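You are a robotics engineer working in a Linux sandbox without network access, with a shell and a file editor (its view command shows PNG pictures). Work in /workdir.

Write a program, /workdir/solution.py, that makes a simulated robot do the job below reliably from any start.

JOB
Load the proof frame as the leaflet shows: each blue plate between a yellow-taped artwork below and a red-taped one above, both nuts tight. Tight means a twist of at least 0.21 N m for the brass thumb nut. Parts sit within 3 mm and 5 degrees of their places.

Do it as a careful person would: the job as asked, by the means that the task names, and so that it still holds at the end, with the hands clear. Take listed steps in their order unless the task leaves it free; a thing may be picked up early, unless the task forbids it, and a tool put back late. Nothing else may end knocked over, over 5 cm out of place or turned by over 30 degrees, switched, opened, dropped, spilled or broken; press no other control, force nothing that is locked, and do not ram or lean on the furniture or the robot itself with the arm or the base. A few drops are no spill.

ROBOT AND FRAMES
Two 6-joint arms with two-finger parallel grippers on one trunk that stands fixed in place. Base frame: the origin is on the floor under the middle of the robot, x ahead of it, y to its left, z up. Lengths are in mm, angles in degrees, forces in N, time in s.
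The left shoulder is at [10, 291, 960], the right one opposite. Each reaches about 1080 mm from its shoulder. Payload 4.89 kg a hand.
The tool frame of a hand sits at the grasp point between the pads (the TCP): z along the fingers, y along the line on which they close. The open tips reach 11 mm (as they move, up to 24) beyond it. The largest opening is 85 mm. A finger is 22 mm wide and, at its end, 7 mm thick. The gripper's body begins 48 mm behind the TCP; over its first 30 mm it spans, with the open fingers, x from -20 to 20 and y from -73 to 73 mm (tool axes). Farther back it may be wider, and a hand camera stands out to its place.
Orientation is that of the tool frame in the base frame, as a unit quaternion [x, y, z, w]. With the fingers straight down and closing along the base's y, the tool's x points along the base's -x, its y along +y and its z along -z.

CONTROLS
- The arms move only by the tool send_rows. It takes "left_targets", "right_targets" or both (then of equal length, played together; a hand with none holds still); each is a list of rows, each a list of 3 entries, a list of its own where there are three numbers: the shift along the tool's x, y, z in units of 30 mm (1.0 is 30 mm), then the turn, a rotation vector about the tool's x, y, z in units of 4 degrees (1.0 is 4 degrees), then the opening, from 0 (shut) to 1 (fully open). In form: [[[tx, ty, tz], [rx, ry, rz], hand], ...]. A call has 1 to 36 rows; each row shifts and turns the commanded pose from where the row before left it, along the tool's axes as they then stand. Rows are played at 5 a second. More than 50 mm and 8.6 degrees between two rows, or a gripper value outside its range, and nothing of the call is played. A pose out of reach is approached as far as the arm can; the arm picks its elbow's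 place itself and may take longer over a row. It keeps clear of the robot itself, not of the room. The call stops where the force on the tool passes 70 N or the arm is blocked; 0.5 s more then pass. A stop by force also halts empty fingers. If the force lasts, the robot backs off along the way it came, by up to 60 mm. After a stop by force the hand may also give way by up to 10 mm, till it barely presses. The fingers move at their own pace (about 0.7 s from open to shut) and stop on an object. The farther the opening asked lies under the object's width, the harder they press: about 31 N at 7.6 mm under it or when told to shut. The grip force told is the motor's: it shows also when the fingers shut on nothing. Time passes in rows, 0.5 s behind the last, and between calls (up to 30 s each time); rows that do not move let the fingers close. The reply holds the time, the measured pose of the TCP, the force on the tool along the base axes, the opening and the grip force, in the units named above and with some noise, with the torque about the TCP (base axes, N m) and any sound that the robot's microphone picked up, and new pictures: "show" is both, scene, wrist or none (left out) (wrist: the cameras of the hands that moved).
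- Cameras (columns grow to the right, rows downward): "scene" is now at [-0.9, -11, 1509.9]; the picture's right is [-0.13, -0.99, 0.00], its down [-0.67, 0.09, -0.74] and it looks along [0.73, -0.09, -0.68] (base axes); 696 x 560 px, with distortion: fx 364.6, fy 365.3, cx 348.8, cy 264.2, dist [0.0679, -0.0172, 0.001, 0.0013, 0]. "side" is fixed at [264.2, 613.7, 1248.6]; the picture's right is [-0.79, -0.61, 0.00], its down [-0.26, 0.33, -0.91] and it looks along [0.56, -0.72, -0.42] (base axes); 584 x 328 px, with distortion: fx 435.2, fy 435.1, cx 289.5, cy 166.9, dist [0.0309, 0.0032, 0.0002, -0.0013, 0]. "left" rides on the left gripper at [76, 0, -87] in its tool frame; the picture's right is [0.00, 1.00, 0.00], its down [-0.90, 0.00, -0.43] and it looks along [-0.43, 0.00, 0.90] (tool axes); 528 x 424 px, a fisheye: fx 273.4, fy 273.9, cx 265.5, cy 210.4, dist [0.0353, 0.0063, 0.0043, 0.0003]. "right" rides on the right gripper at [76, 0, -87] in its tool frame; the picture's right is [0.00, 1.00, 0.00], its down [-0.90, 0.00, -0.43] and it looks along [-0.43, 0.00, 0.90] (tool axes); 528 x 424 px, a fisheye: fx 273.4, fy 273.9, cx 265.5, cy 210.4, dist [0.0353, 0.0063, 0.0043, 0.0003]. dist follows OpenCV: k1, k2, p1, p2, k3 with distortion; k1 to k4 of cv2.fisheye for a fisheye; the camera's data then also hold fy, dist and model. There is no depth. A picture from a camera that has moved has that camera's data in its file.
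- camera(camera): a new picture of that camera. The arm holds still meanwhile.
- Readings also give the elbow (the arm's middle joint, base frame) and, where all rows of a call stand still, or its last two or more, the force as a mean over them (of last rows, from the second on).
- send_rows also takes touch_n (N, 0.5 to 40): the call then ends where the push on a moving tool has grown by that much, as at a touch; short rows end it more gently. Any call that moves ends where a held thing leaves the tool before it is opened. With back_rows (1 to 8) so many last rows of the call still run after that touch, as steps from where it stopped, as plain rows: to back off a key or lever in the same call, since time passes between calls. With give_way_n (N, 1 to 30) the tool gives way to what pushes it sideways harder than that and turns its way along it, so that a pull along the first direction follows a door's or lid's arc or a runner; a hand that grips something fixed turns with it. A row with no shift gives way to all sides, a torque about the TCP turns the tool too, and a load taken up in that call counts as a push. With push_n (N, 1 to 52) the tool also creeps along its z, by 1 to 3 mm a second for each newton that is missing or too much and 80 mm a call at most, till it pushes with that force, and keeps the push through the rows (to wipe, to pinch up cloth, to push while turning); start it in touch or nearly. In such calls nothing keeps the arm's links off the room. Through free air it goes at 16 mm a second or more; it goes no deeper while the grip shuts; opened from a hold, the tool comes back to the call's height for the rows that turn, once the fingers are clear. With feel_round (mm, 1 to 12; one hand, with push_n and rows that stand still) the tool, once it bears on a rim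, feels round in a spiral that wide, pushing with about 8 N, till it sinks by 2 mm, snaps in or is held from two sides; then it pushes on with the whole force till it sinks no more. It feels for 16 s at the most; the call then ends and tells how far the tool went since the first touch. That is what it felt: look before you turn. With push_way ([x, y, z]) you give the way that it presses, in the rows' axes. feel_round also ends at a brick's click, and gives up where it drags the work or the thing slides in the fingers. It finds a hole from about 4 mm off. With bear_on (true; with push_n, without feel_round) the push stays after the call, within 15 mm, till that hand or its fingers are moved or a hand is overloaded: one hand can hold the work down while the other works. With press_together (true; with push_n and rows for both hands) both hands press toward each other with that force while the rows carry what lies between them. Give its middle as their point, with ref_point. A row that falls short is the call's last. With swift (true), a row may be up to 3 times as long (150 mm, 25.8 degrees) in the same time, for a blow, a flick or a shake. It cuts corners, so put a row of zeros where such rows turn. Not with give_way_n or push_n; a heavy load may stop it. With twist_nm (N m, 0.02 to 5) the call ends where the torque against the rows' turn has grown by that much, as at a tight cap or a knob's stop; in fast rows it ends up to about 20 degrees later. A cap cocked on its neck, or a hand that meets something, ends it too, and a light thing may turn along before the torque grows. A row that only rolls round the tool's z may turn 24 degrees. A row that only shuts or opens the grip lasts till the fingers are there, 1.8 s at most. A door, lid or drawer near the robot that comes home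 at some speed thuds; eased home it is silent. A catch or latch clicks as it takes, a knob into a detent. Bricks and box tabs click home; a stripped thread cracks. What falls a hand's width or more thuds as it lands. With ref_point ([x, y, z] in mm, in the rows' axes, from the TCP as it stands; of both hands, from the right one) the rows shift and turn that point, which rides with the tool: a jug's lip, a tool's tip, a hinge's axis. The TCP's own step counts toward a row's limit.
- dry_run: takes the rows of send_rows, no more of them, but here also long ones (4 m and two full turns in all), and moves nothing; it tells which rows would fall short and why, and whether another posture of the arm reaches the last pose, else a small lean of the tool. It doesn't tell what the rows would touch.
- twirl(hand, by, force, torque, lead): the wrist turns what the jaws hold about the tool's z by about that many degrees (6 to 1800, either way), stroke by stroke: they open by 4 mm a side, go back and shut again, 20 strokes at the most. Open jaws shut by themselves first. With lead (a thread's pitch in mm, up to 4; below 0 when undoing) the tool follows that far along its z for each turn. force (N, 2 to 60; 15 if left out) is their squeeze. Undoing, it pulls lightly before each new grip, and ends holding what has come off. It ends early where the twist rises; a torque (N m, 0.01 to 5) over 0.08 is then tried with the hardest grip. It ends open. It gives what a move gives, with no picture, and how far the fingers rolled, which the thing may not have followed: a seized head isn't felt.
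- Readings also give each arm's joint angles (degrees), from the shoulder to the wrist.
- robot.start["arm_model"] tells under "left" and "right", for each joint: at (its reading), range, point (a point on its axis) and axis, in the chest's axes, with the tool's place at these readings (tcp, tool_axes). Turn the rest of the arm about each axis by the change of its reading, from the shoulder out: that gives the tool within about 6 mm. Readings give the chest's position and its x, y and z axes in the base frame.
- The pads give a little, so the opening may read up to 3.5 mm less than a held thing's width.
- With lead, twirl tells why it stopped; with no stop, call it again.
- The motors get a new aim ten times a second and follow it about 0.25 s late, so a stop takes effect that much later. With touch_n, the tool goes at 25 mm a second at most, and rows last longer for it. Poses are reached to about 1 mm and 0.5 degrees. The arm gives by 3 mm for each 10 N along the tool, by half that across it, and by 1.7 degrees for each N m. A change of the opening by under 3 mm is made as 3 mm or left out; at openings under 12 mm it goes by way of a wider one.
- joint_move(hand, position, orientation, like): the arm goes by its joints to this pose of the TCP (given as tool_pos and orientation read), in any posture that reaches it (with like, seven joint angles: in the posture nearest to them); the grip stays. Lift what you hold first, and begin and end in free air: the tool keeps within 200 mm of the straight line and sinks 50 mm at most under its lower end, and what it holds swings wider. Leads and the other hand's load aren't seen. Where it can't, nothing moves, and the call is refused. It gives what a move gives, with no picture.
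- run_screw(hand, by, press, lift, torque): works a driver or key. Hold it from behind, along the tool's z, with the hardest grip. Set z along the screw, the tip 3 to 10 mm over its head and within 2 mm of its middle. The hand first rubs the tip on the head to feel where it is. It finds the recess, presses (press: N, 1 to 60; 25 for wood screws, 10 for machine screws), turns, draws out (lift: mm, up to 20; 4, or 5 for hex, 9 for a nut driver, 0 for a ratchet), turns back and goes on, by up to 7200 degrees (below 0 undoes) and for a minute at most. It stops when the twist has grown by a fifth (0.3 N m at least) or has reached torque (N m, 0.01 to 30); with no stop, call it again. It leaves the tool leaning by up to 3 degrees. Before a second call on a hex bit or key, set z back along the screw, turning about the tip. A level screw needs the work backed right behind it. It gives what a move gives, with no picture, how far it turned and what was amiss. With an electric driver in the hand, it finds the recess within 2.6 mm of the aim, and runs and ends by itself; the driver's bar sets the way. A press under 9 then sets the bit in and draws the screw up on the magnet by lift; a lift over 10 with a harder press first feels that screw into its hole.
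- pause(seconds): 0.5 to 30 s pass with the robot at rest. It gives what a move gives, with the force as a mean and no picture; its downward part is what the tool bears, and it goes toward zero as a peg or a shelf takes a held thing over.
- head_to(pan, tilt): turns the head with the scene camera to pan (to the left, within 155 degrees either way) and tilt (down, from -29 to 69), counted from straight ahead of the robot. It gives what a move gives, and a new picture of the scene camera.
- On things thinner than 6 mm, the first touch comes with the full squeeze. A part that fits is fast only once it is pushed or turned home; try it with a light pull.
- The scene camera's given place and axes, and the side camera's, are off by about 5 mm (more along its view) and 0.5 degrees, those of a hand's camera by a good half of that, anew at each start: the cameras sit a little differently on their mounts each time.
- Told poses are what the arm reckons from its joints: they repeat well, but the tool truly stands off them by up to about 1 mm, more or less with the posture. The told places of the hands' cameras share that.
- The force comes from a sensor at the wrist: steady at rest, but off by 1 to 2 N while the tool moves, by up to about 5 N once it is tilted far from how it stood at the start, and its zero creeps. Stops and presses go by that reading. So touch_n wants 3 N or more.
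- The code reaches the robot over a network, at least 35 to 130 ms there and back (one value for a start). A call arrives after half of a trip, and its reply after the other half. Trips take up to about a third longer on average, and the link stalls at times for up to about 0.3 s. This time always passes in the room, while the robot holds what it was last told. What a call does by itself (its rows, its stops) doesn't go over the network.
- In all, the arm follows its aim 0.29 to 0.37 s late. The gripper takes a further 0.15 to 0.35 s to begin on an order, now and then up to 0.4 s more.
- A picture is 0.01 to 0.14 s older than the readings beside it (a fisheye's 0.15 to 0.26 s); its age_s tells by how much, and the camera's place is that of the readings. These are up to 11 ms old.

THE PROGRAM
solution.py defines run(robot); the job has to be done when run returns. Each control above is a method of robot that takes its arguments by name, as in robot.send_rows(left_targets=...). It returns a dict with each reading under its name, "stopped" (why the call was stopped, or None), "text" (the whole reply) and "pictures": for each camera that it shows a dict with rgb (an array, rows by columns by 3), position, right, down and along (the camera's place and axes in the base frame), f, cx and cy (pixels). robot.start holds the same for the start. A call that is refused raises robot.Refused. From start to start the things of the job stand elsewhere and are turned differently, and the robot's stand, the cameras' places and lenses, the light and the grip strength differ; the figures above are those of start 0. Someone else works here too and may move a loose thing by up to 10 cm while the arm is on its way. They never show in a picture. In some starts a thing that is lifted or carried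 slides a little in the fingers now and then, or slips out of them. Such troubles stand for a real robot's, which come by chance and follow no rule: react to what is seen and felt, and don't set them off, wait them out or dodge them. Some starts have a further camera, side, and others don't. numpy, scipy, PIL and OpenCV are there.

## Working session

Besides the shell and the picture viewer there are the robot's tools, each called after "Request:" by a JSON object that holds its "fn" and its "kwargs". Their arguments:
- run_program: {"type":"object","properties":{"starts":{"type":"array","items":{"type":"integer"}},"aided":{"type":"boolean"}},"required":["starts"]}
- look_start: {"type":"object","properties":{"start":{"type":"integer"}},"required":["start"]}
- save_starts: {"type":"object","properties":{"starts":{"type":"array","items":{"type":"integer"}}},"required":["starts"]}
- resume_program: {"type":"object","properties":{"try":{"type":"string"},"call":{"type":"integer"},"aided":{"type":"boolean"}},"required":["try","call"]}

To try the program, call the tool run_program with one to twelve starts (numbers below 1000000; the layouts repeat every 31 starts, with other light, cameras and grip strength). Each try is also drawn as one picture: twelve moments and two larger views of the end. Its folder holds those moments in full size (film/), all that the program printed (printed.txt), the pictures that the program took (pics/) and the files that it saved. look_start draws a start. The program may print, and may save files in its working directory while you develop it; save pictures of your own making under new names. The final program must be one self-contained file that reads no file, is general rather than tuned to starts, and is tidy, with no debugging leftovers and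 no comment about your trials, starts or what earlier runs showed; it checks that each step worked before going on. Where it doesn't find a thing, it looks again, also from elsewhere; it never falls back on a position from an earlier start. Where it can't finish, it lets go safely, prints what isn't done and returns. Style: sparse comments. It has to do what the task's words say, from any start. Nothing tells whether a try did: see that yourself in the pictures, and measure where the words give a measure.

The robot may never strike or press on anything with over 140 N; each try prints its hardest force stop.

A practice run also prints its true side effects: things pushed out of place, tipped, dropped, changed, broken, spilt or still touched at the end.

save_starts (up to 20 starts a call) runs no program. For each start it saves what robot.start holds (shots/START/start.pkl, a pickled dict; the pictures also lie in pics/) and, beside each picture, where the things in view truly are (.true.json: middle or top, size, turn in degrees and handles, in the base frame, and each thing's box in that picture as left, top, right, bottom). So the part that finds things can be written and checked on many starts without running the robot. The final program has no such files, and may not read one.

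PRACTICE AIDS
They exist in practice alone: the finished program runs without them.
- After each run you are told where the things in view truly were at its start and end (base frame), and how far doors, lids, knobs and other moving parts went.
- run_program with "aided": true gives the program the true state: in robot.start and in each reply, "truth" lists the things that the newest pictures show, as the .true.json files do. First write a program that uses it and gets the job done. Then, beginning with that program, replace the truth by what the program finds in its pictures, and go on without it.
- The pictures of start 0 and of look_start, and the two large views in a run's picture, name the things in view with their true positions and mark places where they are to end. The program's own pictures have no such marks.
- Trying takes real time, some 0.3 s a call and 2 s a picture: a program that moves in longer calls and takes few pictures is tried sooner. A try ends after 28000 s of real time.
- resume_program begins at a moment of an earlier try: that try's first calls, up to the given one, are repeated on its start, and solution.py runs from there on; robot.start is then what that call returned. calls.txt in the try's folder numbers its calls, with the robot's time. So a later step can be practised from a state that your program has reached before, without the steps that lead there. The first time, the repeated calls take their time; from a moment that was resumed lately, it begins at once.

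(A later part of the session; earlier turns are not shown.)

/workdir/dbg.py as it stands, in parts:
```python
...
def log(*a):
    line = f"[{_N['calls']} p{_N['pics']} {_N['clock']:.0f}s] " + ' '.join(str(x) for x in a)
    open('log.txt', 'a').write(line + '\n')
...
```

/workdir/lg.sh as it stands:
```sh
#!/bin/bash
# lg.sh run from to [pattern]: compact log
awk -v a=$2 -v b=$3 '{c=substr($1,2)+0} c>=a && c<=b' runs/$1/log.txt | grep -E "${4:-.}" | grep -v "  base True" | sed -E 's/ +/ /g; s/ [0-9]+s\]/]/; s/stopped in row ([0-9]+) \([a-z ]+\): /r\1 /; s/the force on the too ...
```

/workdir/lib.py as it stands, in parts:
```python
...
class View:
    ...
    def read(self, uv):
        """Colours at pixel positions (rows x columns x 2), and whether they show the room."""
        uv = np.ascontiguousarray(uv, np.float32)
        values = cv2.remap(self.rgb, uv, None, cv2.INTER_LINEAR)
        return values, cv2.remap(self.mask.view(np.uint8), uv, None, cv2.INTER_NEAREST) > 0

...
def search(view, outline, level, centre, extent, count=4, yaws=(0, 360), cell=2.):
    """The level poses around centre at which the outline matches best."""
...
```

View /workdir/tmp/m.png

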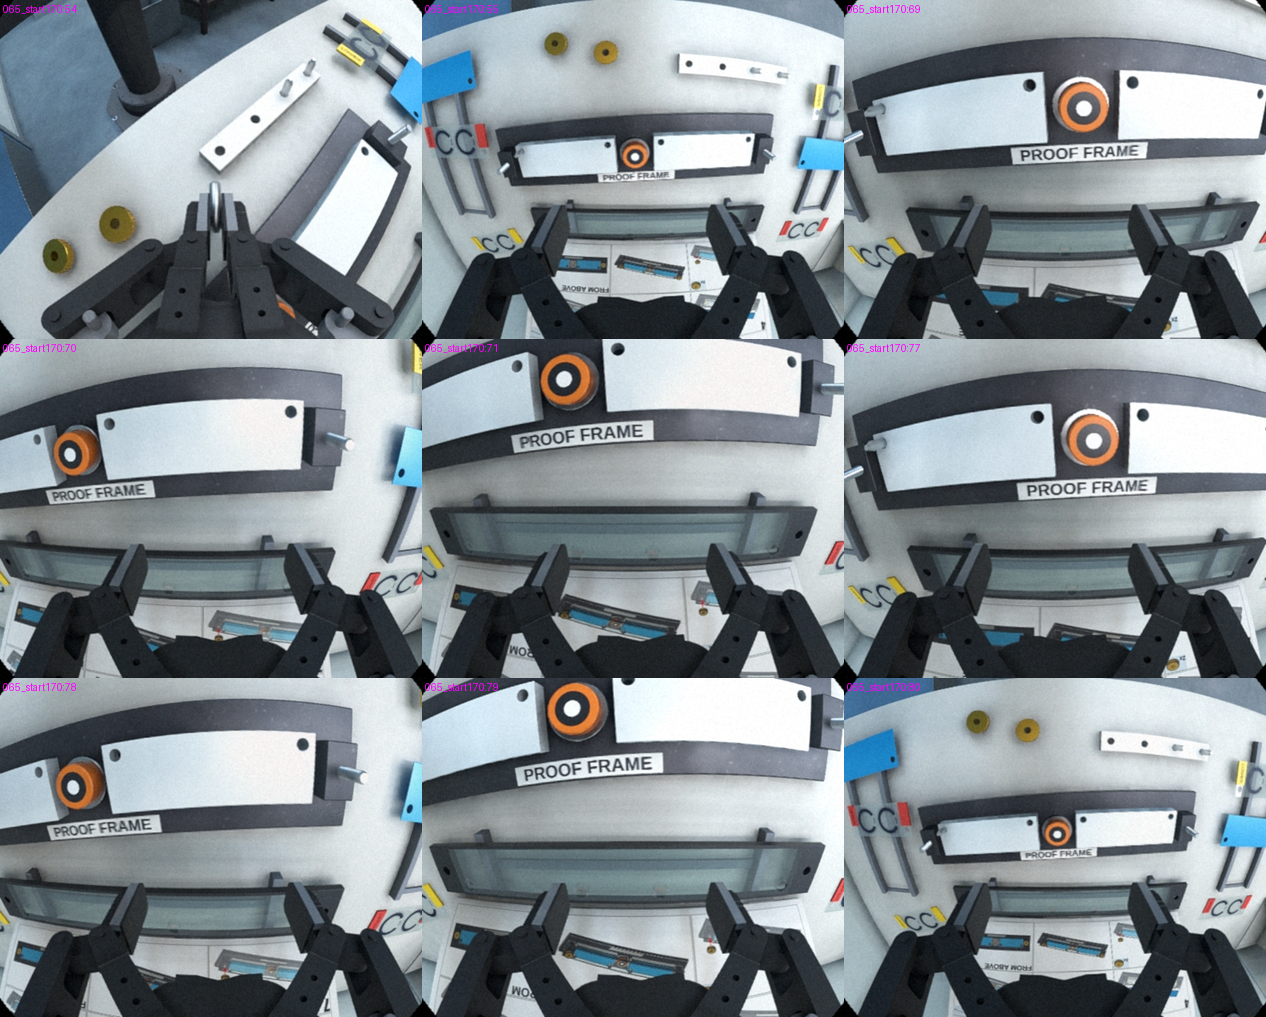

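```bash
cd /workdir && cat src/c_parts.py src/e_plan.py
```

```text
# ---------------------------------------------------------------- the parts

# A part's frame lies under its middle: x along its length, y toward its register holes.
PEDESTALS = (-95., 95.)
PIN_HOLES = (-156., -34., 34., 156.)
STUDS = (-182., 182.)
SOCKETS = (-67.5, -22.5, 22.5, 67.5)
HOLE_Y, FLOOR, DECK, STUD_TOP, RAIL_TOP = 16., 12.5, 29., 61., 14.
LAYERS = ('yellow', 'blue', 'red')
ARTWORKS = ('yellow', 'red')
SIZE = {'yellow': (140, 56, 3), 'blue': (140, 56, 1), 'red': (140, 56, 3), 'lid': (394, 56, 8),
        'pin': (8, 8, 34), 'meter': (31.5, 31.5, 21), 'nut': (28.5, 28.5, 15)}
ROUND = ('pin', 'meter', 'nut')
NAME = {'yellow': 'yellow-taped artwork', 'blue': 'blue plate', 'red': 'red-taped artwork', 'lid': 'lid',
        'pin': 'register pin', 'meter': 'light meter', 'nut': 'thumb nut', 'holder': 'holder of the pins'}

WARM = np.array([.55, 0, -.55])
GLASS = np.array([-.3, .5, .25])
DECKS = [np.vstack([rectangle(x - 70.1, x + 70.1, -24.1, 24.1, DECK, BRIGHT, 16)]
                   + [circle(x + side, HOLE_Y, DECK, 3.9, DARK, -18) for side in (-61, 61)]) for x in PEDESTALS]
RIM = np.vstack([rectangle(-204.9, 204.9, -47.9, 47.9, 11.9, DARK, 12, 5),
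                 rectangle(-203.9, 203.9, -47.4, 47.4, 1.9, DARK, -10, 5),
                 rectangle(-55.2, 55.2, -46.1, -31.8, 13.3, BRIGHT, step=2)])
TAPES = np.vstack([rectangle(x - 9.1, x + 9.1, -28.3, 9.1, 2.7, WARM) for x in (-61.1, 61.1)])
PRINT = np.vstack([circle(x, 0, 3, r, tone, span=(-135, 145))
                   for x in (-25.5, 25.5) for r, tone in ((21.9, DARK), (16.2, BRIGHT))])
OUTLINE = {
    'base': np.vstack(DECKS + [RIM]),
    'yellow': np.vstack([TAPES, PRINT]),
    'red': np.vstack([TAPES, PRINT]),
    'blue': np.vstack([rectangle(-70, 70, -28, 28, .8, -WARM)]
                      + [circle(x, HOLE_Y, .8, 4.25, WARM, count=20) for x in (-61, 61)]),
    'lid': np.vstack([rectangle(-196.8, 196.8, -28.1, 28.1, z, DARK, wall, 4) for z, wall in ((8, 8), (.3, -8))]
                     + [rectangle(-166.7, 166.7, -25, 25, z, GLASS, wall, 6) for z, wall in ((8, -8), (.3, 8))]
                     + [circle(x, 0, 8, 4.5, DARK, count=12) for x in STUDS]),
    'nut': np.vstack([circle(0, 0, 15, 14.05, WARM, 10, 36), circle(0, 0, 5.2, 14.05, WARM, -10, 36),
                      circle(0, 0, 15, 4.1, DARK, count=12)]),
    'meter': np.vstack([circle(0, 0, 20.2, 15.75, WARM, 20, 36), circle(0, 0, 1, 15.75, WARM, -20, 36),
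                        circle(0, 0, 21.2, 10.8, -WARM), circle(0, 0, 21.2, 5.1, BRIGHT, count=16)]),
    'holder': np.vstack([rectangle(-79.8, 79.8, -12.45, 12.45, 12.1, BRIGHT, 12)]
                        + [circle(x, 0, 12.1, 4.6, DARK, -22) for x in SOCKETS]),
    'rack': np.vstack([rectangle(-140, 140, y - 5.1, y + 5.1, z, DARK, wall, 4)
                       for y in (-40, 40) for z, wall in ((RAIL_TOP, 14), (.3, -14))]
                      + [line((x, -y, z), (x, y, z), DARK, wall, 2)
                         for x, y in ((132, -30), (138, 30)) for z, wall in ((6, 6), (.3, -6))]),
}

# Solid shapes, as boxes (x0, x1, y0, y1, z0, z1).
SOLID = {kind: [(-l / 2, l / 2, -w / 2, w / 2, 0, h)] for kind, (l, w, h) in SIZE.items()}
SOLID['base'] = ([(-205, 205, -48, 48, 0, 13), (-20, 20, -20, 20, 0, 21)]
                 + [(x - 70, x + 70, -24, 24, 0, DECK) for x in PEDESTALS]
                 + [(x - 12, x + 12, -19, 19, 0, 36.5) for x in STUDS]
                 + [(x - 4, x + 4, -4, 4, 0, STUD_TOP) for x in STUDS])
SOLID['rack'] = [(-140, 140, y - 5, y + 5, 0, RAIL_TOP) for y in (-40, 40)] + [(131, 139, -35, 35, 0, 6)]
SOLID['stand'] = [(x - 5, x + 5, -42, 42, 0, RAIL_TOP) for x in (-130, 130)] + [(-125, 125, -5, 5, 0, 6)]
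SOLID['holder'] = [(-80, 80, -12.5, 12.5, 0, 12)]
SOLID['leaflet'] = [(-215, 215, 0, 330, -40, 0)]
LEAFLET_BEHIND_STAND = pose((0, 48, 0), turn([54, 0, 0]))


class Thing:
    def __init__(self, kind, T):
        self.kind, self.T = kind, T

    def blocks(self):
        return [apply(self.T, list(itertools.product(box[:2], box[2:4], box[4:]))) for box in SOLID[self.kind]]


def rolled(kind, roll):
    """The pose of a flat part that is turned about its length and rests at height 0."""
    _, width, height = SIZE[kind]
    R = turn([roll, 0, 0])
    return pose((0, 0, abs(R[2, 1]) * width / 2 + max(-R[2, 2], 0) * height), R)


def face_up(kind, T):
    return T @ rolled(kind, 180) if T[2, 2] < 0 else T


def hide(view, things, margin=2):
    return view.without([block for thing in things for block in thing.blocks()], margin)


# ---------------------------------------------------------------- finding parts

def search(view, outline, level, centre, extent, count=4, yaws=(0, 360), cell=2.):
    """The level poses around centre at which the outline matches best."""
    size = norm(outline[:, :2]).max()
    points = outline[::max(1, len(outline) // 150)]
    pad = int(size / cell) + 2
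    nx, ny = (int(e / cell) for e in np.broadcast_to(extent, 2))
    X, Y = np.meshgrid(centre[0] + cell * np.arange(-nx - pad, nx + pad + 1),
                       centre[1] + cell * np.arange(-ny - pad, ny + pad + 1))

    @functools.cache
    def plane(height):
        colour, seen = view.read(view.project(np.stack([X, Y, 0 * X + level + height], -1)))
        return colour, cv2.erode(seen.view(np.uint8), np.ones((3, 3))).astype(np.float32)

    @functools.cache
    def edges(height, tone, direction):
        colour, seen = plane(height)
        smooth = cv2.GaussianBlur(colour @ np.float32(tone), (0, 0), .8)
        gx, gy = (cv2.Sobel(smooth, -1, *d) / -8 for d in ((1, 0), (0, 1)))
        a = np.float32(direction * np.pi / 8)
        match = (np.maximum(gx * np.cos(a) + gy * np.sin(a), 0) / (np.hypot(gx, gy) + .03)) ** 2 * seen
        return cv2.blur(cv2.dilate(match, np.ones((3, 3))), (2, 2)) + match - .4 * seen

    best = np.full((2 * ny + 1, 2 * nx + 1), -1e3, np.float32)
    best_yaw = best.copy()
    for yaw in np.arange(*yaws, np.degrees(2 * cell / size)):
        R = turn([0, 0, yaw])
        score = np.zeros_like(best)
        for point, (i, j, _) in zip(points, (points[:, :3] @ R.T / cell).round().astype(int) + pad):
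            direction = round((math.degrees(math.atan2(point[4], point[3])) + yaw) / 22.5) % 16
            response = edges(6 * round(point[2] / 6), tuple(point[6:9]), direction)
            score += response[j:j + 2 * ny + 1, i:i + 2 * nx + 1]
        best_yaw[score > best] = yaw
        best = np.maximum(best, score)
    found = []
    for _ in range(count):
        j, i = np.unravel_index(best.argmax(), best.shape)
        if best[j, i] < -.1 * len(points):
            break
        found.append(flat(centre[0] + cell * (i - nx), centre[1] + cell * (j - ny), level, best_yaw[j, i]))
        cv2.circle(best, (int(i), int(j)), int(min(size, 25) / cell), -1e3, -1)
    return found


def outline_of(kind, T):
    """An artwork's print does not show from behind."""
    return TAPES if kind in ARTWORKS and T[2, 2] < 0 else OUTLINE[kind]


def colour_at(view, T, spots):
    """The median colour of those spots that are in view, or None."""
    colours, seen = view.colours(apply(T, spots))
    return np.median(colours[seen], axis=0) if seen.any() else None


def colour_fits(view, kind, T):
    """Tells yellow tape from red, brass from orange, and the lid with its dark ends from rails."""
    if kind == 'lid':
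        glass, *ends = (colour_at(view, T, [(x, y, 8) for x in xs for y in (-15, 0, 15)])
                        for xs in (range(-150, 151, 20), (-192, -172), (172, 192)))
        return glass is not None and all(end is None or end[1] < .8 * glass[1] for end in ends)
    if kind in ARTWORKS:
        colour = colour_at(view, T, [(x, y, 2.7) for x in (-67, -55, 55, 67) for y in (-24, -10, 5)])
    elif kind in ('nut', 'meter'):
        colour = colour_at(view, T, circle(0, 0, SIZE[kind][2], 13 if kind == 'meter' else 9, DARK)[:, :3])
    else:
        return True
    r, g, b = (0, 0, 0) if colour is None else colour
    return r - b > .08 and (g - b > .55 * (r - b)) == (kind in ('yellow', 'nut'))


def shows_back(view, kind, T):
    """Whether an artwork shows no print, and has its clear margin on this side of the tapes."""
    margin, middle, beyond = (view.colours(apply(T, [(x, y, 3) for x in range(-45, 46, 10)]))[0]
                              for y in (19, -10, -38))
    printed = any(fit([view], T @ twin @ rolled(kind, 180), PRINT)[1] > .5
                  for twin in (flat(0, 0, 0, 180), pose((0, -19, 0))))
    return not printed and norm(margin - middle).sum() < norm(beyond - middle).sum()


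def share_in_view(view, kind, T):
    return view.colours(apply(T, OUTLINE[kind][:, :3]))[1].mean()


def refit(views, kind, T, reaches=(8, 4, 2)):
    """The pose of a part that is near T, and how well it fits (0 to 1)."""
    outline = outline_of(kind, T)
    free = (0, 1) if kind in ROUND else (0, 1, 5) if kind in ('base', 'holder') else range(6)
    T, share = fit(views, T, outline, free, reaches, least=.7 if outline is TAPES else .35)
    return T, share * (colour_fits(views[-1], kind, T) and (outline is not TAPES or shows_back(views[-1], kind, T)))


def find(view, kind, level, centre, extent, count=3, least=.6, cell=2., rests=((0, 0),)):
    """The parts of a kind that the picture shows around centre, best first.

    Each of the rests is a height above the level and a roll at which they may lie."""
    yaws = (0, 1) if kind in ROUND else (0, 360) if kind in ARTWORKS else (0, 180)
    starts = []
    for height, roll in rests:
        rest = rolled(kind, roll) if roll else np.eye(4)
        outline = outline_of(kind, rest)
        outline = np.hstack([apply(rest, outline[:, :3]), outline[:, 3:6] @ rest[:3, :3].T, outline[:, 6:]])
        starts += [T @ rest for T in search(view, outline, level + height, centre, extent, count, yaws, cell)]
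    if kind in ('base', 'blue'):
        starts += [T @ flat(0, 0, 0, 180) for T in starts]
    starts += [T @ flat(0, -19, 0, 180) for T in starts if outline_of(kind, T) is TAPES]
    found = []
    for T, share in sorted((refit([view], kind, T, (5, 3, 2)) for T in starts), key=lambda f: -f[1]):
        if share > least and all(apart(T, other) > 22 for other, _ in found):
            found.append((T, share))
    return found


def find_rack(view, level, centre, yaw):
    outline = OUTLINE['rack']
    clear = trace(view, flat(*centre[:2], level, yaw), outline)[3]
    fits = [fit([view], T @ pose((0, y, 0)), outline, reaches=(3, 2), least=.45)
            for T in search(view, outline[clear], level, centre, (90, 32), 3, (yaw - 6, yaw + 7), 1.5)
            for y in (-9, -4, 0, 4, 9)]
    return max(fits, key=lambda f: f[1], default=(None, 0))


def facing_its_holes(views, T):
    """The lid's pose, turned so that y points to its pin holes, where the glass's green tint is missing."""
    def redness(y):
        spots = [(x + dx, y + dy, 4) for x in PIN_HOLES[1:3] for dx in (-2, 0, 2) for dy in (-2, 0, 2)]
        total = 0.
        for view in views:
            (hole, seen), (glass, also) = (view.colours(apply(T, np.add(spots, (dx, 0, 0)))) for dx in (0, 14))
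            total += ((hole - glass)[seen & also] @ [1, -1, 0]).sum()
        return total

    return T if redness(HOLE_Y) >= redness(-HOLE_Y) else T @ flat(0, 0, 0, 180)


# ---------------------------------------------------------------- choosing grasps

# For sheets and for the lid: where along their length they may be taken, and the tips' heights above their underside.
PLACES = (-58, -45, -30, -15, -7, 0, 7, 15, 30, 45, 58), (-8, 0, 8)
TIP_HEIGHTS = (-6, -3, -1, .6), (-4, -1, 3.5)
# For round parts: where along their axis they may be pinched, and where on the pads (sideways, and in from the tip).
PINCHES = {'pin': (25, 17, 8), 'meter': (17, 10.5, 6), 'nut': (10, 7.5)}
PAD_SPOTS = [(0, 6), (0, 4), (0, 2.5), (-4, 3.5), (4, 3.5), (-8, 2.7), (8, 2.7), (-9.3, 4), (9.3, 4)]
LEANS = np.unique(np.outer((-1, 1), (0, 2, 4, 6, 9, 12, 16, 20, 25, 30, 35, 40, 45, 50, 55)))
MOST_LEAN = 62.
CLEAR_LIFT = 35.
MARGIN = 2
CAMERA = np.array(list(itertools.product((35, 100), (-22, 22), (-120, -72))), float)
Grasp = collections.namedtuple('Grasp', 'cost hand tool hold opening goal')


def block_points(blocks):
    """Points all over the blocks' faces."""
    points = []
    for corners in blocks:
        cube = corners.reshape(2, 2, 2, 3)
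        counts = [int(norm(np.diff(cube, axis=axis)).max() / 8) + 2 for axis in range(3)]
        grid = np.einsum('ia,jb,kc,abcd->ijkd', *(np.linspace([1, 0], [0, 1], n) for n in counts), cube)
        skin = np.ones(counts, bool)
        skin[1:-1, 1:-1, 1:-1] = False
        points.append(grid[skin])
    return np.vstack(points)


@functools.cache
def gripper_points(opening):
    return block_points(gripper_blocks(opening) + [CAMERA])


@functools.cache
def extremes(opening):
    """The corners of the hand, as homogeneous points."""
    return np.array([(*p, 1) for block in gripper_blocks(opening) + [CAMERA] for p in block])


def top_points(thing):
    """Points on the upper faces of a thing, the highest last."""
    points = []
    for x0, x1, y0, y1, _, z in SOLID[thing.kind]:
        slices = z if tilt_of(thing.T) < 1 else np.arange(0, z + .1, .7) if thing.kind in ROUND else (0, z)
        P = np.stack(np.meshgrid(np.arange(x0, x1 + .1, .7), np.arange(y0, y1 + .1, .7), slices), -1).reshape(-1, 3)
        P = apply(thing.T, P[norm(P[:, :2]) <= x1] if thing.kind in ROUND else P)
        points.append(P[np.argsort(P[:, 2])])
    return points


def underside(thing):
    return thing.blocks()[0][:, 2].min()


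def covers(upper, thing):
    """Whether a flat part lies over a thing."""
    if upper is thing or upper.kind in ROUND:
        return False
    T = face_up(upper.kind, upper.T)
    P = apply(inverse(T), block_points(thing.blocks()))
    gaps = -P[:, 2:] / max(T[2, 2], .1)
    above = np.abs(P + gaps * T[2, :3])[:, :2] < np.divide(SIZE[upper.kind][:2], 2) + 1
    return (above & (gaps > 2)).all(1).any()


def gap_between(thing, other):
    return cdist(*(block_points(t.blocks())[:, :2] for t in (thing, other))).min()


class Relief:
    """The heights of things on a millimetre grid, widened by a tight and by a roomy margin."""

    def __init__(self, things, level, front=0, margin=MARGIN):
        self.level, self.margin = level, margin
        top = np.zeros((1400, 1800), np.float32)
        top[int(max(front, 0)):] = level - 1.6
        for P in itertools.chain(*map(top_points, things)):
            cells = self.cells(P)
            top[cells] = np.maximum(top[cells], P[:, 2])
        self.tight, self.roomy = (cv2.dilate(top, cv2.getStructuringElement(cv2.MORPH_ELLIPSE, (2 * r + 1,) * 2))
                                  for r in (margin, 7))

    @staticmethod
    def cells(P):
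        return tuple(np.clip(P[:, :2] + [.5, 1000.5], 0, [1399, 1799]).astype(int).T)

    def crowding(self, tool, opening, width):
        """The cost of having the hand here, with the jaws anywhere from width to opening."""
        P = apply(tool, np.vstack([gripper_points(round(opening)), gripper_points(round(width))]))
        cells = self.cells(P)
        if (P[:, 2] - self.tight[cells]).min() < self.margin - 1 or apply(tool, CAMERA)[:, 2].min() < self.level + 8:
            return np.inf
        return 15. * ((P[:, 2] - self.roomy[cells]).min() < 1)

    def guesses(self, kind, centre, extent, step=2.):
        """Middles and axes of a round part for all the ways in which it might rest around centre."""
        _, width, height = SIZE[kind]
        ranges = (np.arange(c - e, c + e + .1, step) for c, e in zip(centre, np.broadcast_to(extent, 2)))
        places = np.stack(np.meshgrid(*ranges, 0), -1).reshape(-1, 3)

        def floor(offset):
            return np.maximum(self.tight[self.cells(places + offset)], self.level)

        def guess(z, axis):
            return np.stack([np.c_[places[:, :2], z], np.broadcast_to(axis, places.shape)], 1)

        guesses = [guess(floor(0) + height / 2, axis) for axis in [UP] + [-UP] * (kind != 'pin')]
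        for yaw in range(0, 180, 10):
            axis = turn([0, 0, yaw])[0]
            low, high = (floor(s * height * axis) for s in (-.45, .45))
            pitch = np.arcsin(np.clip((high - low) / height, -1, 1))
            leaning = np.outer(np.cos(pitch), axis) + np.outer(np.sin(pitch), UP)
            guesses += [guess(floor(0) + width / 2, axis), guess((low + high + width) / 2, leaning)[np.abs(pitch) > .1]]
        return np.vstack(guesses)

    def lift_to_clear(self, P):
        return (np.maximum(self.roomy[self.cells(P)], self.level + RAIL_TOP) - P[:, 2]).max()

    def bears(self, thing):
        """Whether the thing's place is free."""
        return all(self.roomy[self.cells(P)].max() < underside(thing) + 2 for P in top_points(thing))

    def leaves_free(self, thing):
        return self.tight[self.cells(block_points(thing.blocks()))].max() < self.level


def strain(hand, tools, wall, margin=3):
    """The cost of these tool poses for the arm, infinite where it can't take them."""
    spare = np.minimum(spare_reach(hand, tools), spare_reach(hand, tools, CLEAR_LIFT))
    roll = np.abs(np.degrees(np.arctan2(-tools[..., 1, 0], -tools[..., 0, 0])))
    lean = np.degrees(np.arccos(np.clip(-tools[..., 2, 2], -1, 1)))
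    possible = ((spare > margin) & (wrist_of(tools)[..., 1] > wall) & (roll < 135)
                & (lean < MOST_LEAN) & (tools[..., 0, 2] > -.62))
    return np.where(possible, .04 * roll + .15 * np.maximum(20 - spare, 0) + 1.5 * np.maximum(lean - 50, 0), np.inf)


def combinations(*ranges):
    return (a.ravel().astype(float) for a in np.meshgrid(*ranges))


def poses(positions, rotations):
    T = np.tile(np.eye(4), (len(positions), 1, 1))
    T[:, :3, :3], T[:, :3, 3] = rotations, positions
    return T


def euler(axes, *angles):
    return Rotation.from_euler(axes, np.stack(angles, -1), degrees=True).as_matrix()


def lean_cost(lean, R):
    """Leaning costs more with the camera on the low side."""
    return np.abs(lean) * np.where(R[:, 2, 0] < -.01, 1.3, 1)


def grasps(thing, level, front, margin=MARGIN):
    """Ways to take a thing: tool poses, the same in the thing's frame once gripped, openings and costs."""
    if thing.kind in ROUND:
        return round_grasps(thing, level)
    return [np.concatenate(parts) for parts in zip(edge_grasps(thing, level, front, margin), face_grasps(thing))]


def round_grasps(thing, level):
    kind, T = thing.kind, thing.T
    _, width, height = SIZE[kind]
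    axis = T[:3, 2]
    heading = np.degrees(np.arctan2(axis[1], axis[0])) * (tilt_of(T) > 1)
    yaw, lean, spot, pinch, play = combinations(range(0, 360, 15), LEANS, range(len(PAD_SPOTS)), PINCHES[kind], (17, 9))
    x, depth = np.array(PAD_SPOTS)[spot.astype(int)].T
    R = euler('ZY', heading + yaw, lean) @ DOWN
    closing = R[:, :, 1]
    by_ends = (np.abs(closing @ axis) > .99) & (pinch == height / 2) & (abs(axis[2]) < .1)
    span = np.where(by_ends, height, width)
    middle = T[:3, 3] + np.outer(pinch, axis)
    tools = poses(middle - R[:, :, 0] * x[:, None] - R[:, :, 2] * (tip_length(span) - depth)[:, None], R)

    # Closing jaws square the part up.
    z = np.where(by_ends[:, None], axis, axis - closing * (closing @ axis)[:, None]) + 1e-9 * UP
    z /= norm(z)[:, None]
    y = np.where(by_ends[:, None], T[:3, 1], closing)
    gripped = poses(middle - z * pinch[:, None], np.stack([np.cross(y, z), y, z], 2))

    corner = middle[:, 2] + depth * R[:, 2, 2] - 11 * np.abs(R[:, 2, 0]) - x * R[:, 2, 0]
    keep = (by_ends | (np.abs(closing @ axis) < .2) & (np.abs(x) < 9)) & (corner > level - .5)
    cost = (lean_cost(lean, R) + 2 * (6 - depth) + 1.8 * np.abs(x) + 6 * (play < 10) + 30 * by_ends
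            + 2 * (pinch != PINCHES[kind][0]))
    return tools[keep], np.linalg.inv(gripped[keep]) @ tools[keep], (span + play)[keep], cost[keep]


def edge_grasps(thing, level, front, margin):
    kind, T = thing.kind, face_up(thing.kind, thing.T)
    _, width, height = SIZE[kind]
    roll = np.degrees(np.arctan2(T[2, 1], T[2, 2]))
    skews, places, plays = (-25, -12, 0, 12, 25), PLACES[kind == 'lid'], (14, 7)
    if kind == 'lid':
        skews, leans, askew, plays = (0,), np.arange(-33, 34, 3), 25, (14, 7, 4)
    elif T[2, 3] < level + 2:
        skews, leans, askew = (0,), np.zeros(1), 10
    else:
        leans, askew = np.arange(-32, 33, 4), 10 if T[2, 3] - abs(T[2, 1]) * width / 2 < level + 3 else 20
    leans = leans[(np.abs(leans - roll) < askew) & (np.abs(leans - roll / 2) < abs(roll) / 2 + 10)]
    flip, skew, lean, along, side, depth, play = combinations((0, 180), skews, leans, places, LEANS[2:-2],
                                                              TIP_HEIGHTS[kind == 'lid'], plays)
    sense, mismatch = np.cos(np.radians(flip)), roll - lean
    R = euler('ZXY', yaw_of(T) + flip + skew, lean * sense, side) @ DOWN

    span = width * np.cos(np.radians(mismatch)) + height * np.abs(np.sin(np.radians(mismatch)))
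    tip = tip_length(span)
    fingers = np.outer(span, (-.5, .5))
    corners = R[:, 2, 1:2] * fingers + (R[:, 2, 2] * tip - 11 * np.abs(R[:, 2, 0]))[:, None]
    middle = apply(T, np.stack([along, 0 * along, 0 * along + height / 2], 1))
    edges = middle[:, 2:] - T[2, 2] * height / 2 + T[2, 1] * np.outer(sense, (-.5, .5)) * width
    overhangs = middle[:, 0] + 40 * np.abs(R[:, 0, 1]) + 15 < front
    lowest = np.where(overhangs, 0, level) - corners.min(1) + 7 * np.abs(R[:, 2, 1])
    z = np.maximum((edges + depth[:, None] - corners).min(1), lowest)
    overlap = (edges + T[2, 2] * height - corners - z[:, None]).min(1)

    # The strip of the pads that meets the thing is centred on its middle.
    across = np.linspace(-11, 11, 23)
    deep = ((middle[:, 2] - z)[:, None] - R[:, 2, :1] * across) / R[:, 2, 2:]
    meets = deep <= np.maximum(tip, deep.min(1))[:, None]
    x, d = ((meets * a).sum(1) / meets.sum(1) for a in (across, deep))
    tools = poses(middle - R[:, :, 0] * x[:, None] - R[:, :, 2] * d[:, None], R)
    tools[:, 2, 3] = z

    # Closing jaws square up a skewed sheet, and roll the thick lid parallel to themselves if it nearly is.
    yields = (kind == 'lid') * (np.abs(mismatch) < 10) * mismatch
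    settle = turn(np.outer(yields, T[:3, 0]) - np.outer(skew, UP))
    settled = poses(middle, settle) @ poses(tools[:, :3, 3] - middle, R)

    slant = np.radians(np.abs(skew))
    openings = span / np.cos(slant) + np.where(np.abs(side) < 15, 22, 9) * np.tan(slant) + play
    cost = (lean_cost(side, R) + 2 * np.abs(lean) + 2 * np.abs(mismatch) + .4 * np.abs(along) + 1.5 * np.abs(skew)
            + 2 * (depth - depth.min(initial=0)) + 40 * (depth > -2) * (kind != 'lid')
            + 6 * (play < 10) + 20 * (play < 5) + 30 * np.maximum(2.5 - overlap, 0))
    # A skewed sheet must meet the pads' whole width, or it wedges under their tips.
    square = (skew == 0) | (overlap - 22 * np.abs(R[:, 2, 0]) > 1.8)
    # To topple over, a sheet has to hang from its upper end.
    hangs = (thing.T[2, 2] > 0) | (np.abs(side) < 35) | (along * sense * np.sign(side) >= 30)
    keep = (overlap > .8 + margin / 2) & square & hangs & (openings <= 85)
    return tools[keep], inverse(thing.T) @ settled[keep], openings[keep], cost[keep]


def face_grasps(thing):
    """Ways to stand a steeply leaning part up on its low edge and take it by its faces."""
    T, (_, width, height) = thing.T, SIZE[thing.kind]
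    rise = abs(T[2, 1]) * width / 2
    depths = (20, 13, 7) if rise > 16 else ()
    flip, along, side, depth = combinations((0, 180), PLACES[thing.kind == 'lid'], LEANS[np.abs(LEANS) <= 20], depths)
    R = euler('ZY', yaw_of(T) + flip, side) @ DOWN
    opening = np.abs(T[2, 2:0:-1]) @ (width, height) + 9
    tips = middle_of(thing) + np.outer(along, T[:3, 0]) + np.outer(rise - depth, UP)
    tools = poses(tips - R[:, :, 2] * tip_length(opening), R)
    pitch = -np.degrees(np.arcsin(T[2, 0]))
    upright = euler('ZYX', yaw_of(T), pitch, 90 * np.sign(T[2, 1])) if depths else np.eye(3)
    stood = pose(middle_of(thing) + (width / 2 - rise) * UP, upright) @ pose((0, 0, -height / 2))
    return tools, inverse(stood) @ tools, opening + 0 * side, 80 + 2 * np.abs(side) + .4 * np.abs(along) - depth


def tipped(kind, holds, goal):
    """The tool poses, relative to the goal, from which a flat part settles there once it is let go.

    The jaws stay level if they can, with the part resting on a long edge. To turn over, it stands on its end."""
    flip = inverse(goal) @ face_up(kind, goal)
    holds = flip @ holds
    x, y, z = holds[:, :3, 2].T
    roll = np.clip(np.degrees(np.arctan2(y, -z)), -65, 65)
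    angles = np.where(z[:, None] > .3, np.outer(np.sign(x), (0, 80, 0)), np.outer(roll, (-1, 0, 0)))
    pivots = np.cross(np.sign(angles), UP) * SIZE[kind] / 2
    return flip @ poses(pivots, turn(angles)) @ poses(-pivots, np.eye(3)) @ holds


# ---------------------------------------------------------------- sliding sheets over the bench

# Where a sheet may be pushed: poses on its edges, with x pointing inward.
PUSH_POINTS = [flat(x, 28, 0, -90) for x in (-58, -30, 0, 30, 58)] + [flat(70, y, 0, 180) for y in (-18, 0, 18)]
PUSH_POINTS += [flat(0, 0, 0, 180) @ point for point in PUSH_POINTS]
DRAG_SPOTS = list(itertools.product((0, -30, 30, -58, 58), (-16, 16)))
Push = collections.namedtuple('Push', 'hand tools goal lift presses')


def give(T, point, obstacles, step=5., radius=50.):
    """The least motion by which a sheet yields to a step of the finger without entering an obstacle, or None."""
    P = apply(inverse(T), obstacles)[:, :2]
    gaps = np.abs(P) - (70, 28)
    gap = gaps.max(1)
    near = (gap > -3) & (gap < 8)
    normals = np.vstack([(-np.sign(P) * (gaps == gap[:, None]))[near], point[:2, 0]])
    P = np.vstack([P[near], point[:2, 3]])
    arms = (P[:, 0] * normals[:, 1] - P[:, 1] * normals[:, 0]) / radius
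    E = np.vstack([normals.T, arms, np.r_[np.minimum(-gap[near], 0), step] / step])
    rest = E @ nnls(E, np.array([0, 0, 0, 1.]))[0] - (0, 0, 0, 1)
    if rest[3] > -.25:
        return None
    x, y, spin = -rest[:3] / rest[3] * step
    return T @ flat(x, y, 0, np.degrees(spin / radius))


def slides(T, obstacles):
    """The ways in which one push can slide a sheet: the point pushed and the sheet's poses."""
    obstacles = obstacles[norm(obstacles - T[:3, 3]) < 160]
    for point in PUSH_POINTS:
        way = [T]
        while len(way) < 15 and abs(wrap(yaw_of(way[-1]) - yaw_of(T))) < 40:
            way.append(give(way[-1], point, obstacles))
            if way[-1] is None:
                break
            if len(way) % 3 == 0:
                yield point, list(way)


def drags(T, thickness, obstacles):
    """The same for a fingertip that presses on the sheet and draws it toward the robot."""
    def overlap(T):
        return (np.abs(apply(inverse(T), obstacles)[:, :2]) < (71, 29)).all(1).sum()

    for heading in range(100, 261, 20):
        way = (shifted(T, turn([0, 0, heading]) @ (length, 0, 0)) for length in range(0, 121, 5))
        way = list(itertools.takewhile(lambda later: overlap(later) <= overlap(T), way))
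        for count, spot in itertools.product(range(4, len(way) + 1, 3), DRAG_SPOTS):
            yield flat(*spot, thickness, heading - yaw_of(T)), way[:count]


@functools.cache
def pushers(lift):
    """Poses of the shut fingers at a point that they push. On the bench they lean, so that their sharp edge leads."""
    tools = []
    for lean, swing, flip in itertools.product((4, 22) if lift else (22, 30, 38, 48), (0, -20, 20, -40, 40), (0, 180)):
        tool = hand_pose((0, 0, 0), swing + flip, lean * turn([0, 0, swing])[:2, 0])
        edge = apply(tool, (11 * np.sign(-tool[2, 0]), 0, tip_length(0)))
        tools.append(shifted(tool, -edge - (1 + 7 * abs(np.sin(np.radians(swing))), 0, -lift)))
    return np.array(tools)
```

```bash
cd /workdir && W=200 ./lg.sh 065_start170 616 626; sed -n 620,626p runs/065_start170/calls.txt | cut -c1-260; python - <<'E'
import glob,re
rows=[]
for f in sorted(glob.glob('runs/0[3-9]*/log.txt')):
    L=open(f).read().splitlines()
    for i,l in enumerate(L):
        m=re.search(r'^\[(\d+) .*locate pin \[(.*?)\] y(\S+) t(\S+) (\S+)',l)
        if m and float(m.group(5))>.015:
            nxt=''
            for k in L[i+1:i+14]:
                mm=re.search(r'took pin|TROUBLE.*|locate pin',k)
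                if mm and mm.group(0)!='locate pin': nxt=mm.group(0)[:40]; break
            rows.append((float(m.group(5)),f.split('/')[1],m.group(1),' '.join(m.group(2).split()),m.group(4),nxt))
rows.sort()
print(len(rows))
for r in rows:
    if r[0]<.135: print(*r)
import collections
print(collections.Counter((round(r[0],2)) for r in rows if r[0]>=.135))
E
```

```text
[616 p209] locate pin [ 825.4 -456.7 775.7] y0 t0 0.09
[616 p209] look_round pin True [ 825.4 -456.7 792.7] axis [ 0 0 10]
[616 p209] plan pin [ 825.4 -456.7 775.7] y0 t0 -> right c18 [ 825.4 -456.7 818.7] y-15 l[0 0] o25 hold[ 0 0 43] goal [ 802 -309.8 752.2] y47.8 t0 end [ 802 -309.8 795.2] y48 l[0 0]
[622 p210] took pin op 7.5 hold [ 0 0 43.2]
[624 p210] {} [755, -338.5, 869.8] F [-0.9, -4.1, -10.3] op 7.5 r11 the force on the tool passed its limit at 71 N (the readings are from after th 
[624 p210] TROUBLE the right arm r11 the force on the tool passed its limit at 71 N (the readings are from after the stop)
[624 p210] RECOVER
[624 p210] SET ASIDE
[626 p210] {'touch_n': 4} [735.2, -359.9, 827.5] F [-1.7, 0.9, -5.6] op 7.5 r3 touch
620 1150.2 s send_rows
621 1151.6 s send_rows
622 1151.7 s camera
623 1152.9 s send_rows
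624 1155.6 s send_rows
625 1157.8 s send_rows
626 1159.1 s send_rows
205
0.02 033_start11 234 698.9 -72.5 752.9 0.0 TROUBLE the register pin is not where it
0.02 033_start11 280 699.2 -72.4 752.9 0.0 TROUBLE the grip missed the register pin
0.02 059_start101 196 699.1 -107.1 751.5 0.0 TROUBLE the grip missed the register pin
0.02 059_start101 377 830.6 -297. 768.5 0.0 TROUBLE the register pin is not where it
0.02 059_start101 435 829.9 -297.7 768.5 0.0 TROUBLE the register pin is not where it
0.02 059_start101 604 699.2 -107.1 751.5 0.0 TROUBLE a register pin is nowhere in sig
0.02 059_start101 669 829.9 -298.5 768.5 0.0 TROUBLE the register pin is not where it
0.02 059_start101 773 830.1 -299.1 768.5 0.0 TROUBLE a register pin is nowhere in sig
0.02 059_start101 877 830.3 -298.4 768.5 0.0 TROUBLE the register pin is not where it
0.02 059_start106 130 698.8 -106.7 752. 0.0 TROUBLE the grip missed the register pin
0.02 059_start106 304 831.9 -294.8 769. 0.0 TROUBLE a register pin is nowhere in sig
0.02 059_start106 421 832.2 -293.3 769. 0.0 TROUBLE the register pin is not where it
0.02 059_start106 427 832. -294.2 769. 0.0 TROUBLE the register pin is not where it
0.02 059_start106 530 699.3 -107. 752. 0.0 TROUBLE a register pin is nowhere in sig
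0.02 059_start106 595 831.6 -294.2 769. 0.0 TROUBLE a register pin is nowhere in sig
0.02 059_start106 802 699.3 -107. 752. 0.0 TROUBLE the register pin is not where it
0.02 059_start106 889 831.9 -292.7 769. 0.0 TROUBLE the grip missed the register pin
0.02 059_start95 182 784. -146.4 744.6 90.0 TROUBLE a register pin is nowhere in sig
0.02 059_start95 189 846.5 -298.7 769.6 0.0 TROUBLE a register pin is nowhere in sig
0.02 059_start95 282 851.5 -315.2 773.6 90.0 TROUBLE a register pin is nowhere in sig
0.02 059_start95 611 846.4 -298.9 769.6 0.0 TROUBLE the grip missed the register pin
0.02 059_start95 715 698.8 -12.6 752.6 0.0 TROUBLE the register pin is not where it
0.02 059_start95 84 846.4 -298.7 769.6 0.0 TROUBLE the register pin is not where it
0.02 059_start97 388 842.5 -296.4 768.4 0.0 TROUBLE the register pin is not where it
0.03 033_start11 222 699.1 -72.4 752.9 0.0 TROUBLE the register pin is not where it
0.03 033_start11 268 698.9 -72.7 752.9 0.0 TROUBLE the grip missed the register pin
0.03 033_start11 320 699. -72.8 752.9 0.0 TROUBLE the grip missed the register pin
0.03 033_start11 332 699.1 -71.6 752.9 0.0 TROUBLE the grip missed the register pin
0.03 033_start11 424 699.2 -72.2 752.9 0.0 TROUBLE the grip missed the register pin
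0.03 033_start11 436 699.3 -72.2 752.9 0.0 TROUBLE the grip missed the register pin
0.03 033_start11 488 699. -72.4 752.9 0.0 TROUBLE the grip missed the register pin
0.03 033_start11 540 699.1 -71.9 752.9 0.0 TROUBLE the grip missed the register pin
0.03 059_start101 248 863.6 -322.3 756.5 90.0 TROUBLE a register pin is nowhere in sig
0.03 059_start101 330 699.1 -107.2 751.5 0.0 TROUBLE the grip missed the register pin
0.03 059_start101 473 699.5 26.4 752. 0.0 
0.03 059_start101 486 699. 27.9 751.5 0.0 TROUBLE the grip missed the register pin
0.03 059_start101 540 699.3 -107.4 751.5 0.0 TROUBLE the grip missed the register pin
0.03 059_start101 552 699.2 -106.8 751.5 0.0 TROUBLE the grip missed the register pin
0.03 059_start101 871 830.4 -298.3 768.5 0.0 TROUBLE the register pin is not where it
0.03 059_start101 922 828.7 -310.6 780. 90.0 TROUBLE a register pin is nowhere in sig
0.03 059_start106 472 803.2 -308.7 773. 90.0 TROUBLE a register pin is nowhere in sig
0.03 059_start106 588 833.4 -293.6 753. 0.0 TROUBLE a register pin is nowhere in sig
0.03 059_start106 790 698.9 -107.2 752. 0.0 TROUBLE the register pin is not where it
0.03 059_start106 895 831.8 -293.8 769. 0.0 TROUBLE the grip missed the register pin
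0.03 059_start95 306 791.8 -108.2 744.6 90.0 TROUBLE a register pin is nowhere in sig
0.03 059_start95 417 699.3 -12. 752.5 0.0 TROUBLE there is no way to get at the re
0.03 059_start95 540 847.1 -299.4 769.6 0.0 TROUBLE a register pin is nowhere in sig
0.03 059_start95 605 846. -298.2 769.6 0.0 TROUBLE the grip missed the register pin
0.03 059_start95 761 847.8 -311.7 781.1 90.0 TROUBLE a register pin is nowhere in sig
0.03 059_start95 819 698.9 77.4 752.6 0.0 TROUBLE the grip missed the register pin
0.03 059_start97 475 842.1 -296.5 768.4 0.0 TROUBLE the register pin is not where it
0.03 059_start97 520 817. -308.2 779.7 102.2 TROUBLE a register pin is nowhere in sig
0.03 059_start97 908 832.3 -320.2 763.4 0.0 TROUBLE a register pin is nowhere in sig
0.04 033_start11 372 698.8 -72.4 752.9 0.0 TROUBLE the grip missed the register pin
0.04 033_start11 384 699.1 -72.2 752.9 0.0 TROUBLE the grip missed the register pin
0.04 033_start11 476 698.7 -72.4 752.9 0.0 TROUBLE the grip missed the register pin
0.04 033_start11 528 699. -72.4 752.9 0.0 TROUBLE the grip missed the register pin
0.04 059_start101 138 800.3 -309.5 780. 90.0 TROUBLE a register pin is nowhere in sig
0.04 059_start101 184 699.3 -107.4 751.5 0.0 TROUBLE the grip missed the register pin
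0.04 059_start101 260 799.7 -308.6 780. 90.0 TROUBLE a register pin is nowhere in sig
0.04 059_start101 500 699.2 29.2 751.5 0.0 TROUBLE the grip missed the register pin
0.04 059_start101 650 835.5 -309.5 772.5 90.0 TROUBLE the register pin is not where it
0.04 059_start101 720 795.7 -311.3 772.5 90.0 TROUBLE a register pin is nowhere in sig
0.04 059_start101 818 832.1 -311.3 780. 90.0 TROUBLE a register pin is nowhere in sig
0.04 059_start106 142 699. -107. 752. 0.0 TROUBLE the grip missed the register pin
0.04 059_start106 182 829.2 -351.7 744.1 67.9 TROUBLE a register pin is nowhere in sig
0.04 059_start106 252 831.2 -309.1 773. 90.0 TROUBLE a register pin is nowhere in sig
0.04 059_start106 264 864.1 -350.7 744. 90.0 TROUBLE a register pin is nowhere in sig
0.04 059_start106 350 862.7 -305. 757. 90.0 TROUBLE a register pin is nowhere in sig
0.04 059_start106 484 813.5 -350.4 744. 90.0 TROUBLE a register pin is nowhere in sig
0.04 059_start106 686 698.9 -107.3 752. 0.0 TROUBLE the grip missed the register pin
0.04 059_start106 738 797.9 -306.5 773. 117.9 TROUBLE a register pin is nowhere in sig
0.04 059_start106 756 817.5 -350.7 744. 90.0 TROUBLE a register pin is nowhere in sig
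0.04 059_start95 234 698.9 -12.9 752.6 0.0 TROUBLE the register pin is not where it
0.04 059_start95 403 699.3 -12.7 752.5 0.0 TROUBLE there is no way to get at the re
0.04 059_start95 487 699.5 -12.8 752.5 0.0 TROUBLE the grip missed the register pin
0.04 059_start95 598 785.2 -101.1 744.6 90.0 TROUBLE the grip missed the register pin
0.04 059_start95 674 699.5 -12.5 752.5 0.0 TROUBLE there is no way to get at the re
0.04 059_start97 434 871.2 -347. 756.2 112.1 TROUBLE a register pin is nowhere in sig
0.04 059_start97 578 698.8 -107.1 751.4 0.0 TROUBLE the grip missed the register pin
0.04 059_start97 618 698.9 -107.7 751.4 0.0 TROUBLE the grip missed the register pin
0.04 059_start97 630 699.1 -106.9 751.4 0.0 TROUBLE the grip missed the register pin
0.04 059_start97 688 869.9 -347.2 756.3 112.2 TROUBLE a register pin is nowhere in sig
0.04 059_start97 752 698.9 -107.3 751.4 0.0 TROUBLE the grip missed the register pin
0.04 059_start97 816 698.8 -106.8 751.4 0.0 TROUBLE the grip missed the register pin
0.04 059_start97 868 872.5 -349. 756.4 90.0 TROUBLE a register pin is nowhere in sig
0.05 033_start11 142 777.2 -302.2 753.9 0.0 took pin
0.05 059_start101 235 687. 35.7 744. 90.0 TROUBLE a register pin is nowhere in sig
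0.05 059_start101 318 699.3 -107.6 751.5 0.0 TROUBLE the grip missed the register pin
0.05 059_start101 370 824.6 -351.4 756.5 90.0 TROUBLE the register pin is not where it
0.05 059_start101 732 808.6 -354.3 743.6 67.9 TROUBLE a register pin is nowhere in sig
0.05 059_start101 842 854.6 -351.9 756.3 111.9 TROUBLE a register pin is nowhere in sig
0.05 059_start106 118 800.3 -304.2 780.5 90.0 TROUBLE the grip missed the register pin
0.05 059_start106 460 682.3 -90. 755.9 110.5 TROUBLE a register pin is nowhere in sig
0.05 059_start106 628 829. -345.4 744. 90.0 TROUBLE a register pin is nowhere in sig
0.05 059_start106 698 699. -107.1 752. 0.0 TROUBLE the grip missed the register pin
0.05 059_start95 124 815.9 -310.7 781.1 90.0 TROUBLE a register pin is nowhere in sig
0.05 059_start95 459 699.2 -12.6 752.5 0.0 TROUBLE there is no way to get at the re
0.05 059_start95 501 698.9 -12.7 752.5 0.0 TROUBLE the grip missed the register pin
0.05 059_start95 660 699.2 -13.4 752.5 0.0 TROUBLE there is no way to get at the re
0.05 059_start95 806 699.2 78.8 752.5 0.0 TROUBLE the grip missed the register pin
0.05 059_start97 422 809.4 -309. 772.4 77.3 TROUBLE a register pin is nowhere in sig
0.05 059_start97 566 698.9 -106.6 751.4 0.0 TROUBLE the grip missed the register pin
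0.05 059_start97 740 699.1 -106.9 751.4 0.0 TROUBLE the grip missed the register pin
0.05 059_start97 804 699. -107.5 751.4 0.0 TROUBLE the grip missed the register pin
0.05 065_start170 647 740.2 -360.6 775.7 0.0 TROUBLE the right arm stopped in row 1 (
0.06 033_start11 130 776.9 -301.9 753.9 0.0 took pin
0.06 059_start101 294 833. -307.2 779.9 102.6 TROUBLE the grip missed the register pin
0.06 059_start101 428 856.1 -351.9 756.5 112.4 TROUBLE the register pin is not where it
0.06 059_start101 662 857.7 -352.3 756.5 90.0 TROUBLE the register pin is not where it
0.06 059_start106 240 719.3 -85.3 744.1 69.8 TROUBLE a register pin is nowhere in sig
0.06 059_start95 170 872.7 -351.4 757.5 112.0 TROUBLE a register pin is nowhere in sig
0.06 059_start95 352 872.4 -350.8 757.5 112.1 TROUBLE a register pin is nowhere in sig
0.06 059_start95 431 699.2 -12.7 752.5 0.0 TROUBLE there is no way to get at the re
0.06 059_start95 473 699.4 -12.4 752.5 0.0 TROUBLE there is no way to get at the re
0.06 059_start95 648 699.3 -13.1 752.5 0.0 
0.06 059_start95 688 699.5 -12.1 752.5 0.0 
0.06 059_start95 702 699.3 -13.3 752.5 0.0 TROUBLE the register pin is not where it
0.06 059_start97 792 808.7 -311.4 779.9 90.0 TROUBLE the grip missed the register pin
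0.06 065_start170 588 838.7 -440.6 779.6 102.5 TROUBLE there is no safe way to take the
0.07 033_start1 372 706.4 -7.8 755.5 110.3 took pin
0.07 033_start1 384 705.2 -6.8 755.6 110.6 took pin
0.07 059_start100 118 779.2 -146.3 752.1 0.0 took pin
0.07 059_start100 130 779. -145.4 752.1 0.0 took pin
0.07 059_start101 591 688.4 9.8 756. 110.5 TROUBLE a register pin is nowhere in sig
0.07 059_start101 765 690.4 39.4 744.1 69.4 TROUBLE a register pin is nowhere in sig
0.07 059_start95 221 699.3 -11.2 752.5 0.0 
0.07 059_start95 391 699.1 -12.4 752.5 0.0 
0.07 059_start95 445 699.6 -12.4 752.5 0.0 TROUBLE there is no way to get at the re
0.07 059_start95 552 872.6 -350.6 757.5 111.9 TROUBLE a register pin is nowhere in sig
0.07 064_start163 145 736.1 -171.1 738.8 0.0 took pin
0.07 065_start170 599 824.8 -457.5 775.7 0.0 TROUBLE there is no safe way to take the
0.08 065_start170 606 825.6 -457.1 775.7 0.0 TROUBLE there is no safe way to take the
0.09 055_start69 247 668.2 41.4 740.1 0.0 took pin
0.09 065_start170 243 859.5 -220.6 743.2 67.6 TROUBLE there is no safe way to take the
0.09 065_start170 616 825.4 -456.7 775.7 0.0 took pin
0.1 033_start10 210 740.6 -241.8 740.6 0.0 took pin
0.1 065_start170 467 825.1 -457.2 775.7 0.0 TROUBLE the register pin is not where it
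0.11 033_start10 146 840.2 -203.1 757.6 90.0 took pin
0.11 033_start10 301 709.8 9.9 755.9 110.6 took pin
0.11 033_start10 351 741.7 27.1 739.9 0.0 took pin
0.11 065_start170 231 860.5 -221.3 743.2 67.7 TROUBLE there is no safe way to take the
0.11 065_start170 259 856.5 -219.1 756.2 90.0 TROUBLE something is in the way of the f
0.12 033_start10 158 840. -202.8 757.6 90.0 took pin
0.12 033_start10 289 710.3 10. 755.9 110.6 took pin
0.12 033_start8 151 705. -200.9 740.3 0.0 took pin
0.12 059_start97 358 729.4 -263.3 739.4 0.0 took pin
0.13 033_start1 309 724.2 -144. 738.7 0.0 took pin
0.13 033_start8 419 735.2 39.8 740.3 0.0 took pin
0.13 059_start93 138 726.5 -367.6 739.4 0.0 took pin
0.13 059_start97 270 779.5 -296.7 756.4 90.0 took pin
Counter({0.17: 10, 0.16: 7, 0.19: 6, 0.15: 5, 0.21: 5, 0.14: 4, 0.2: 4, 0.22: 3, 0.24: 3, 0.25: 2, 0.18: 1, 0.23: 1, 0.26: 1, 0.27: 1, 0.28: 1})
```

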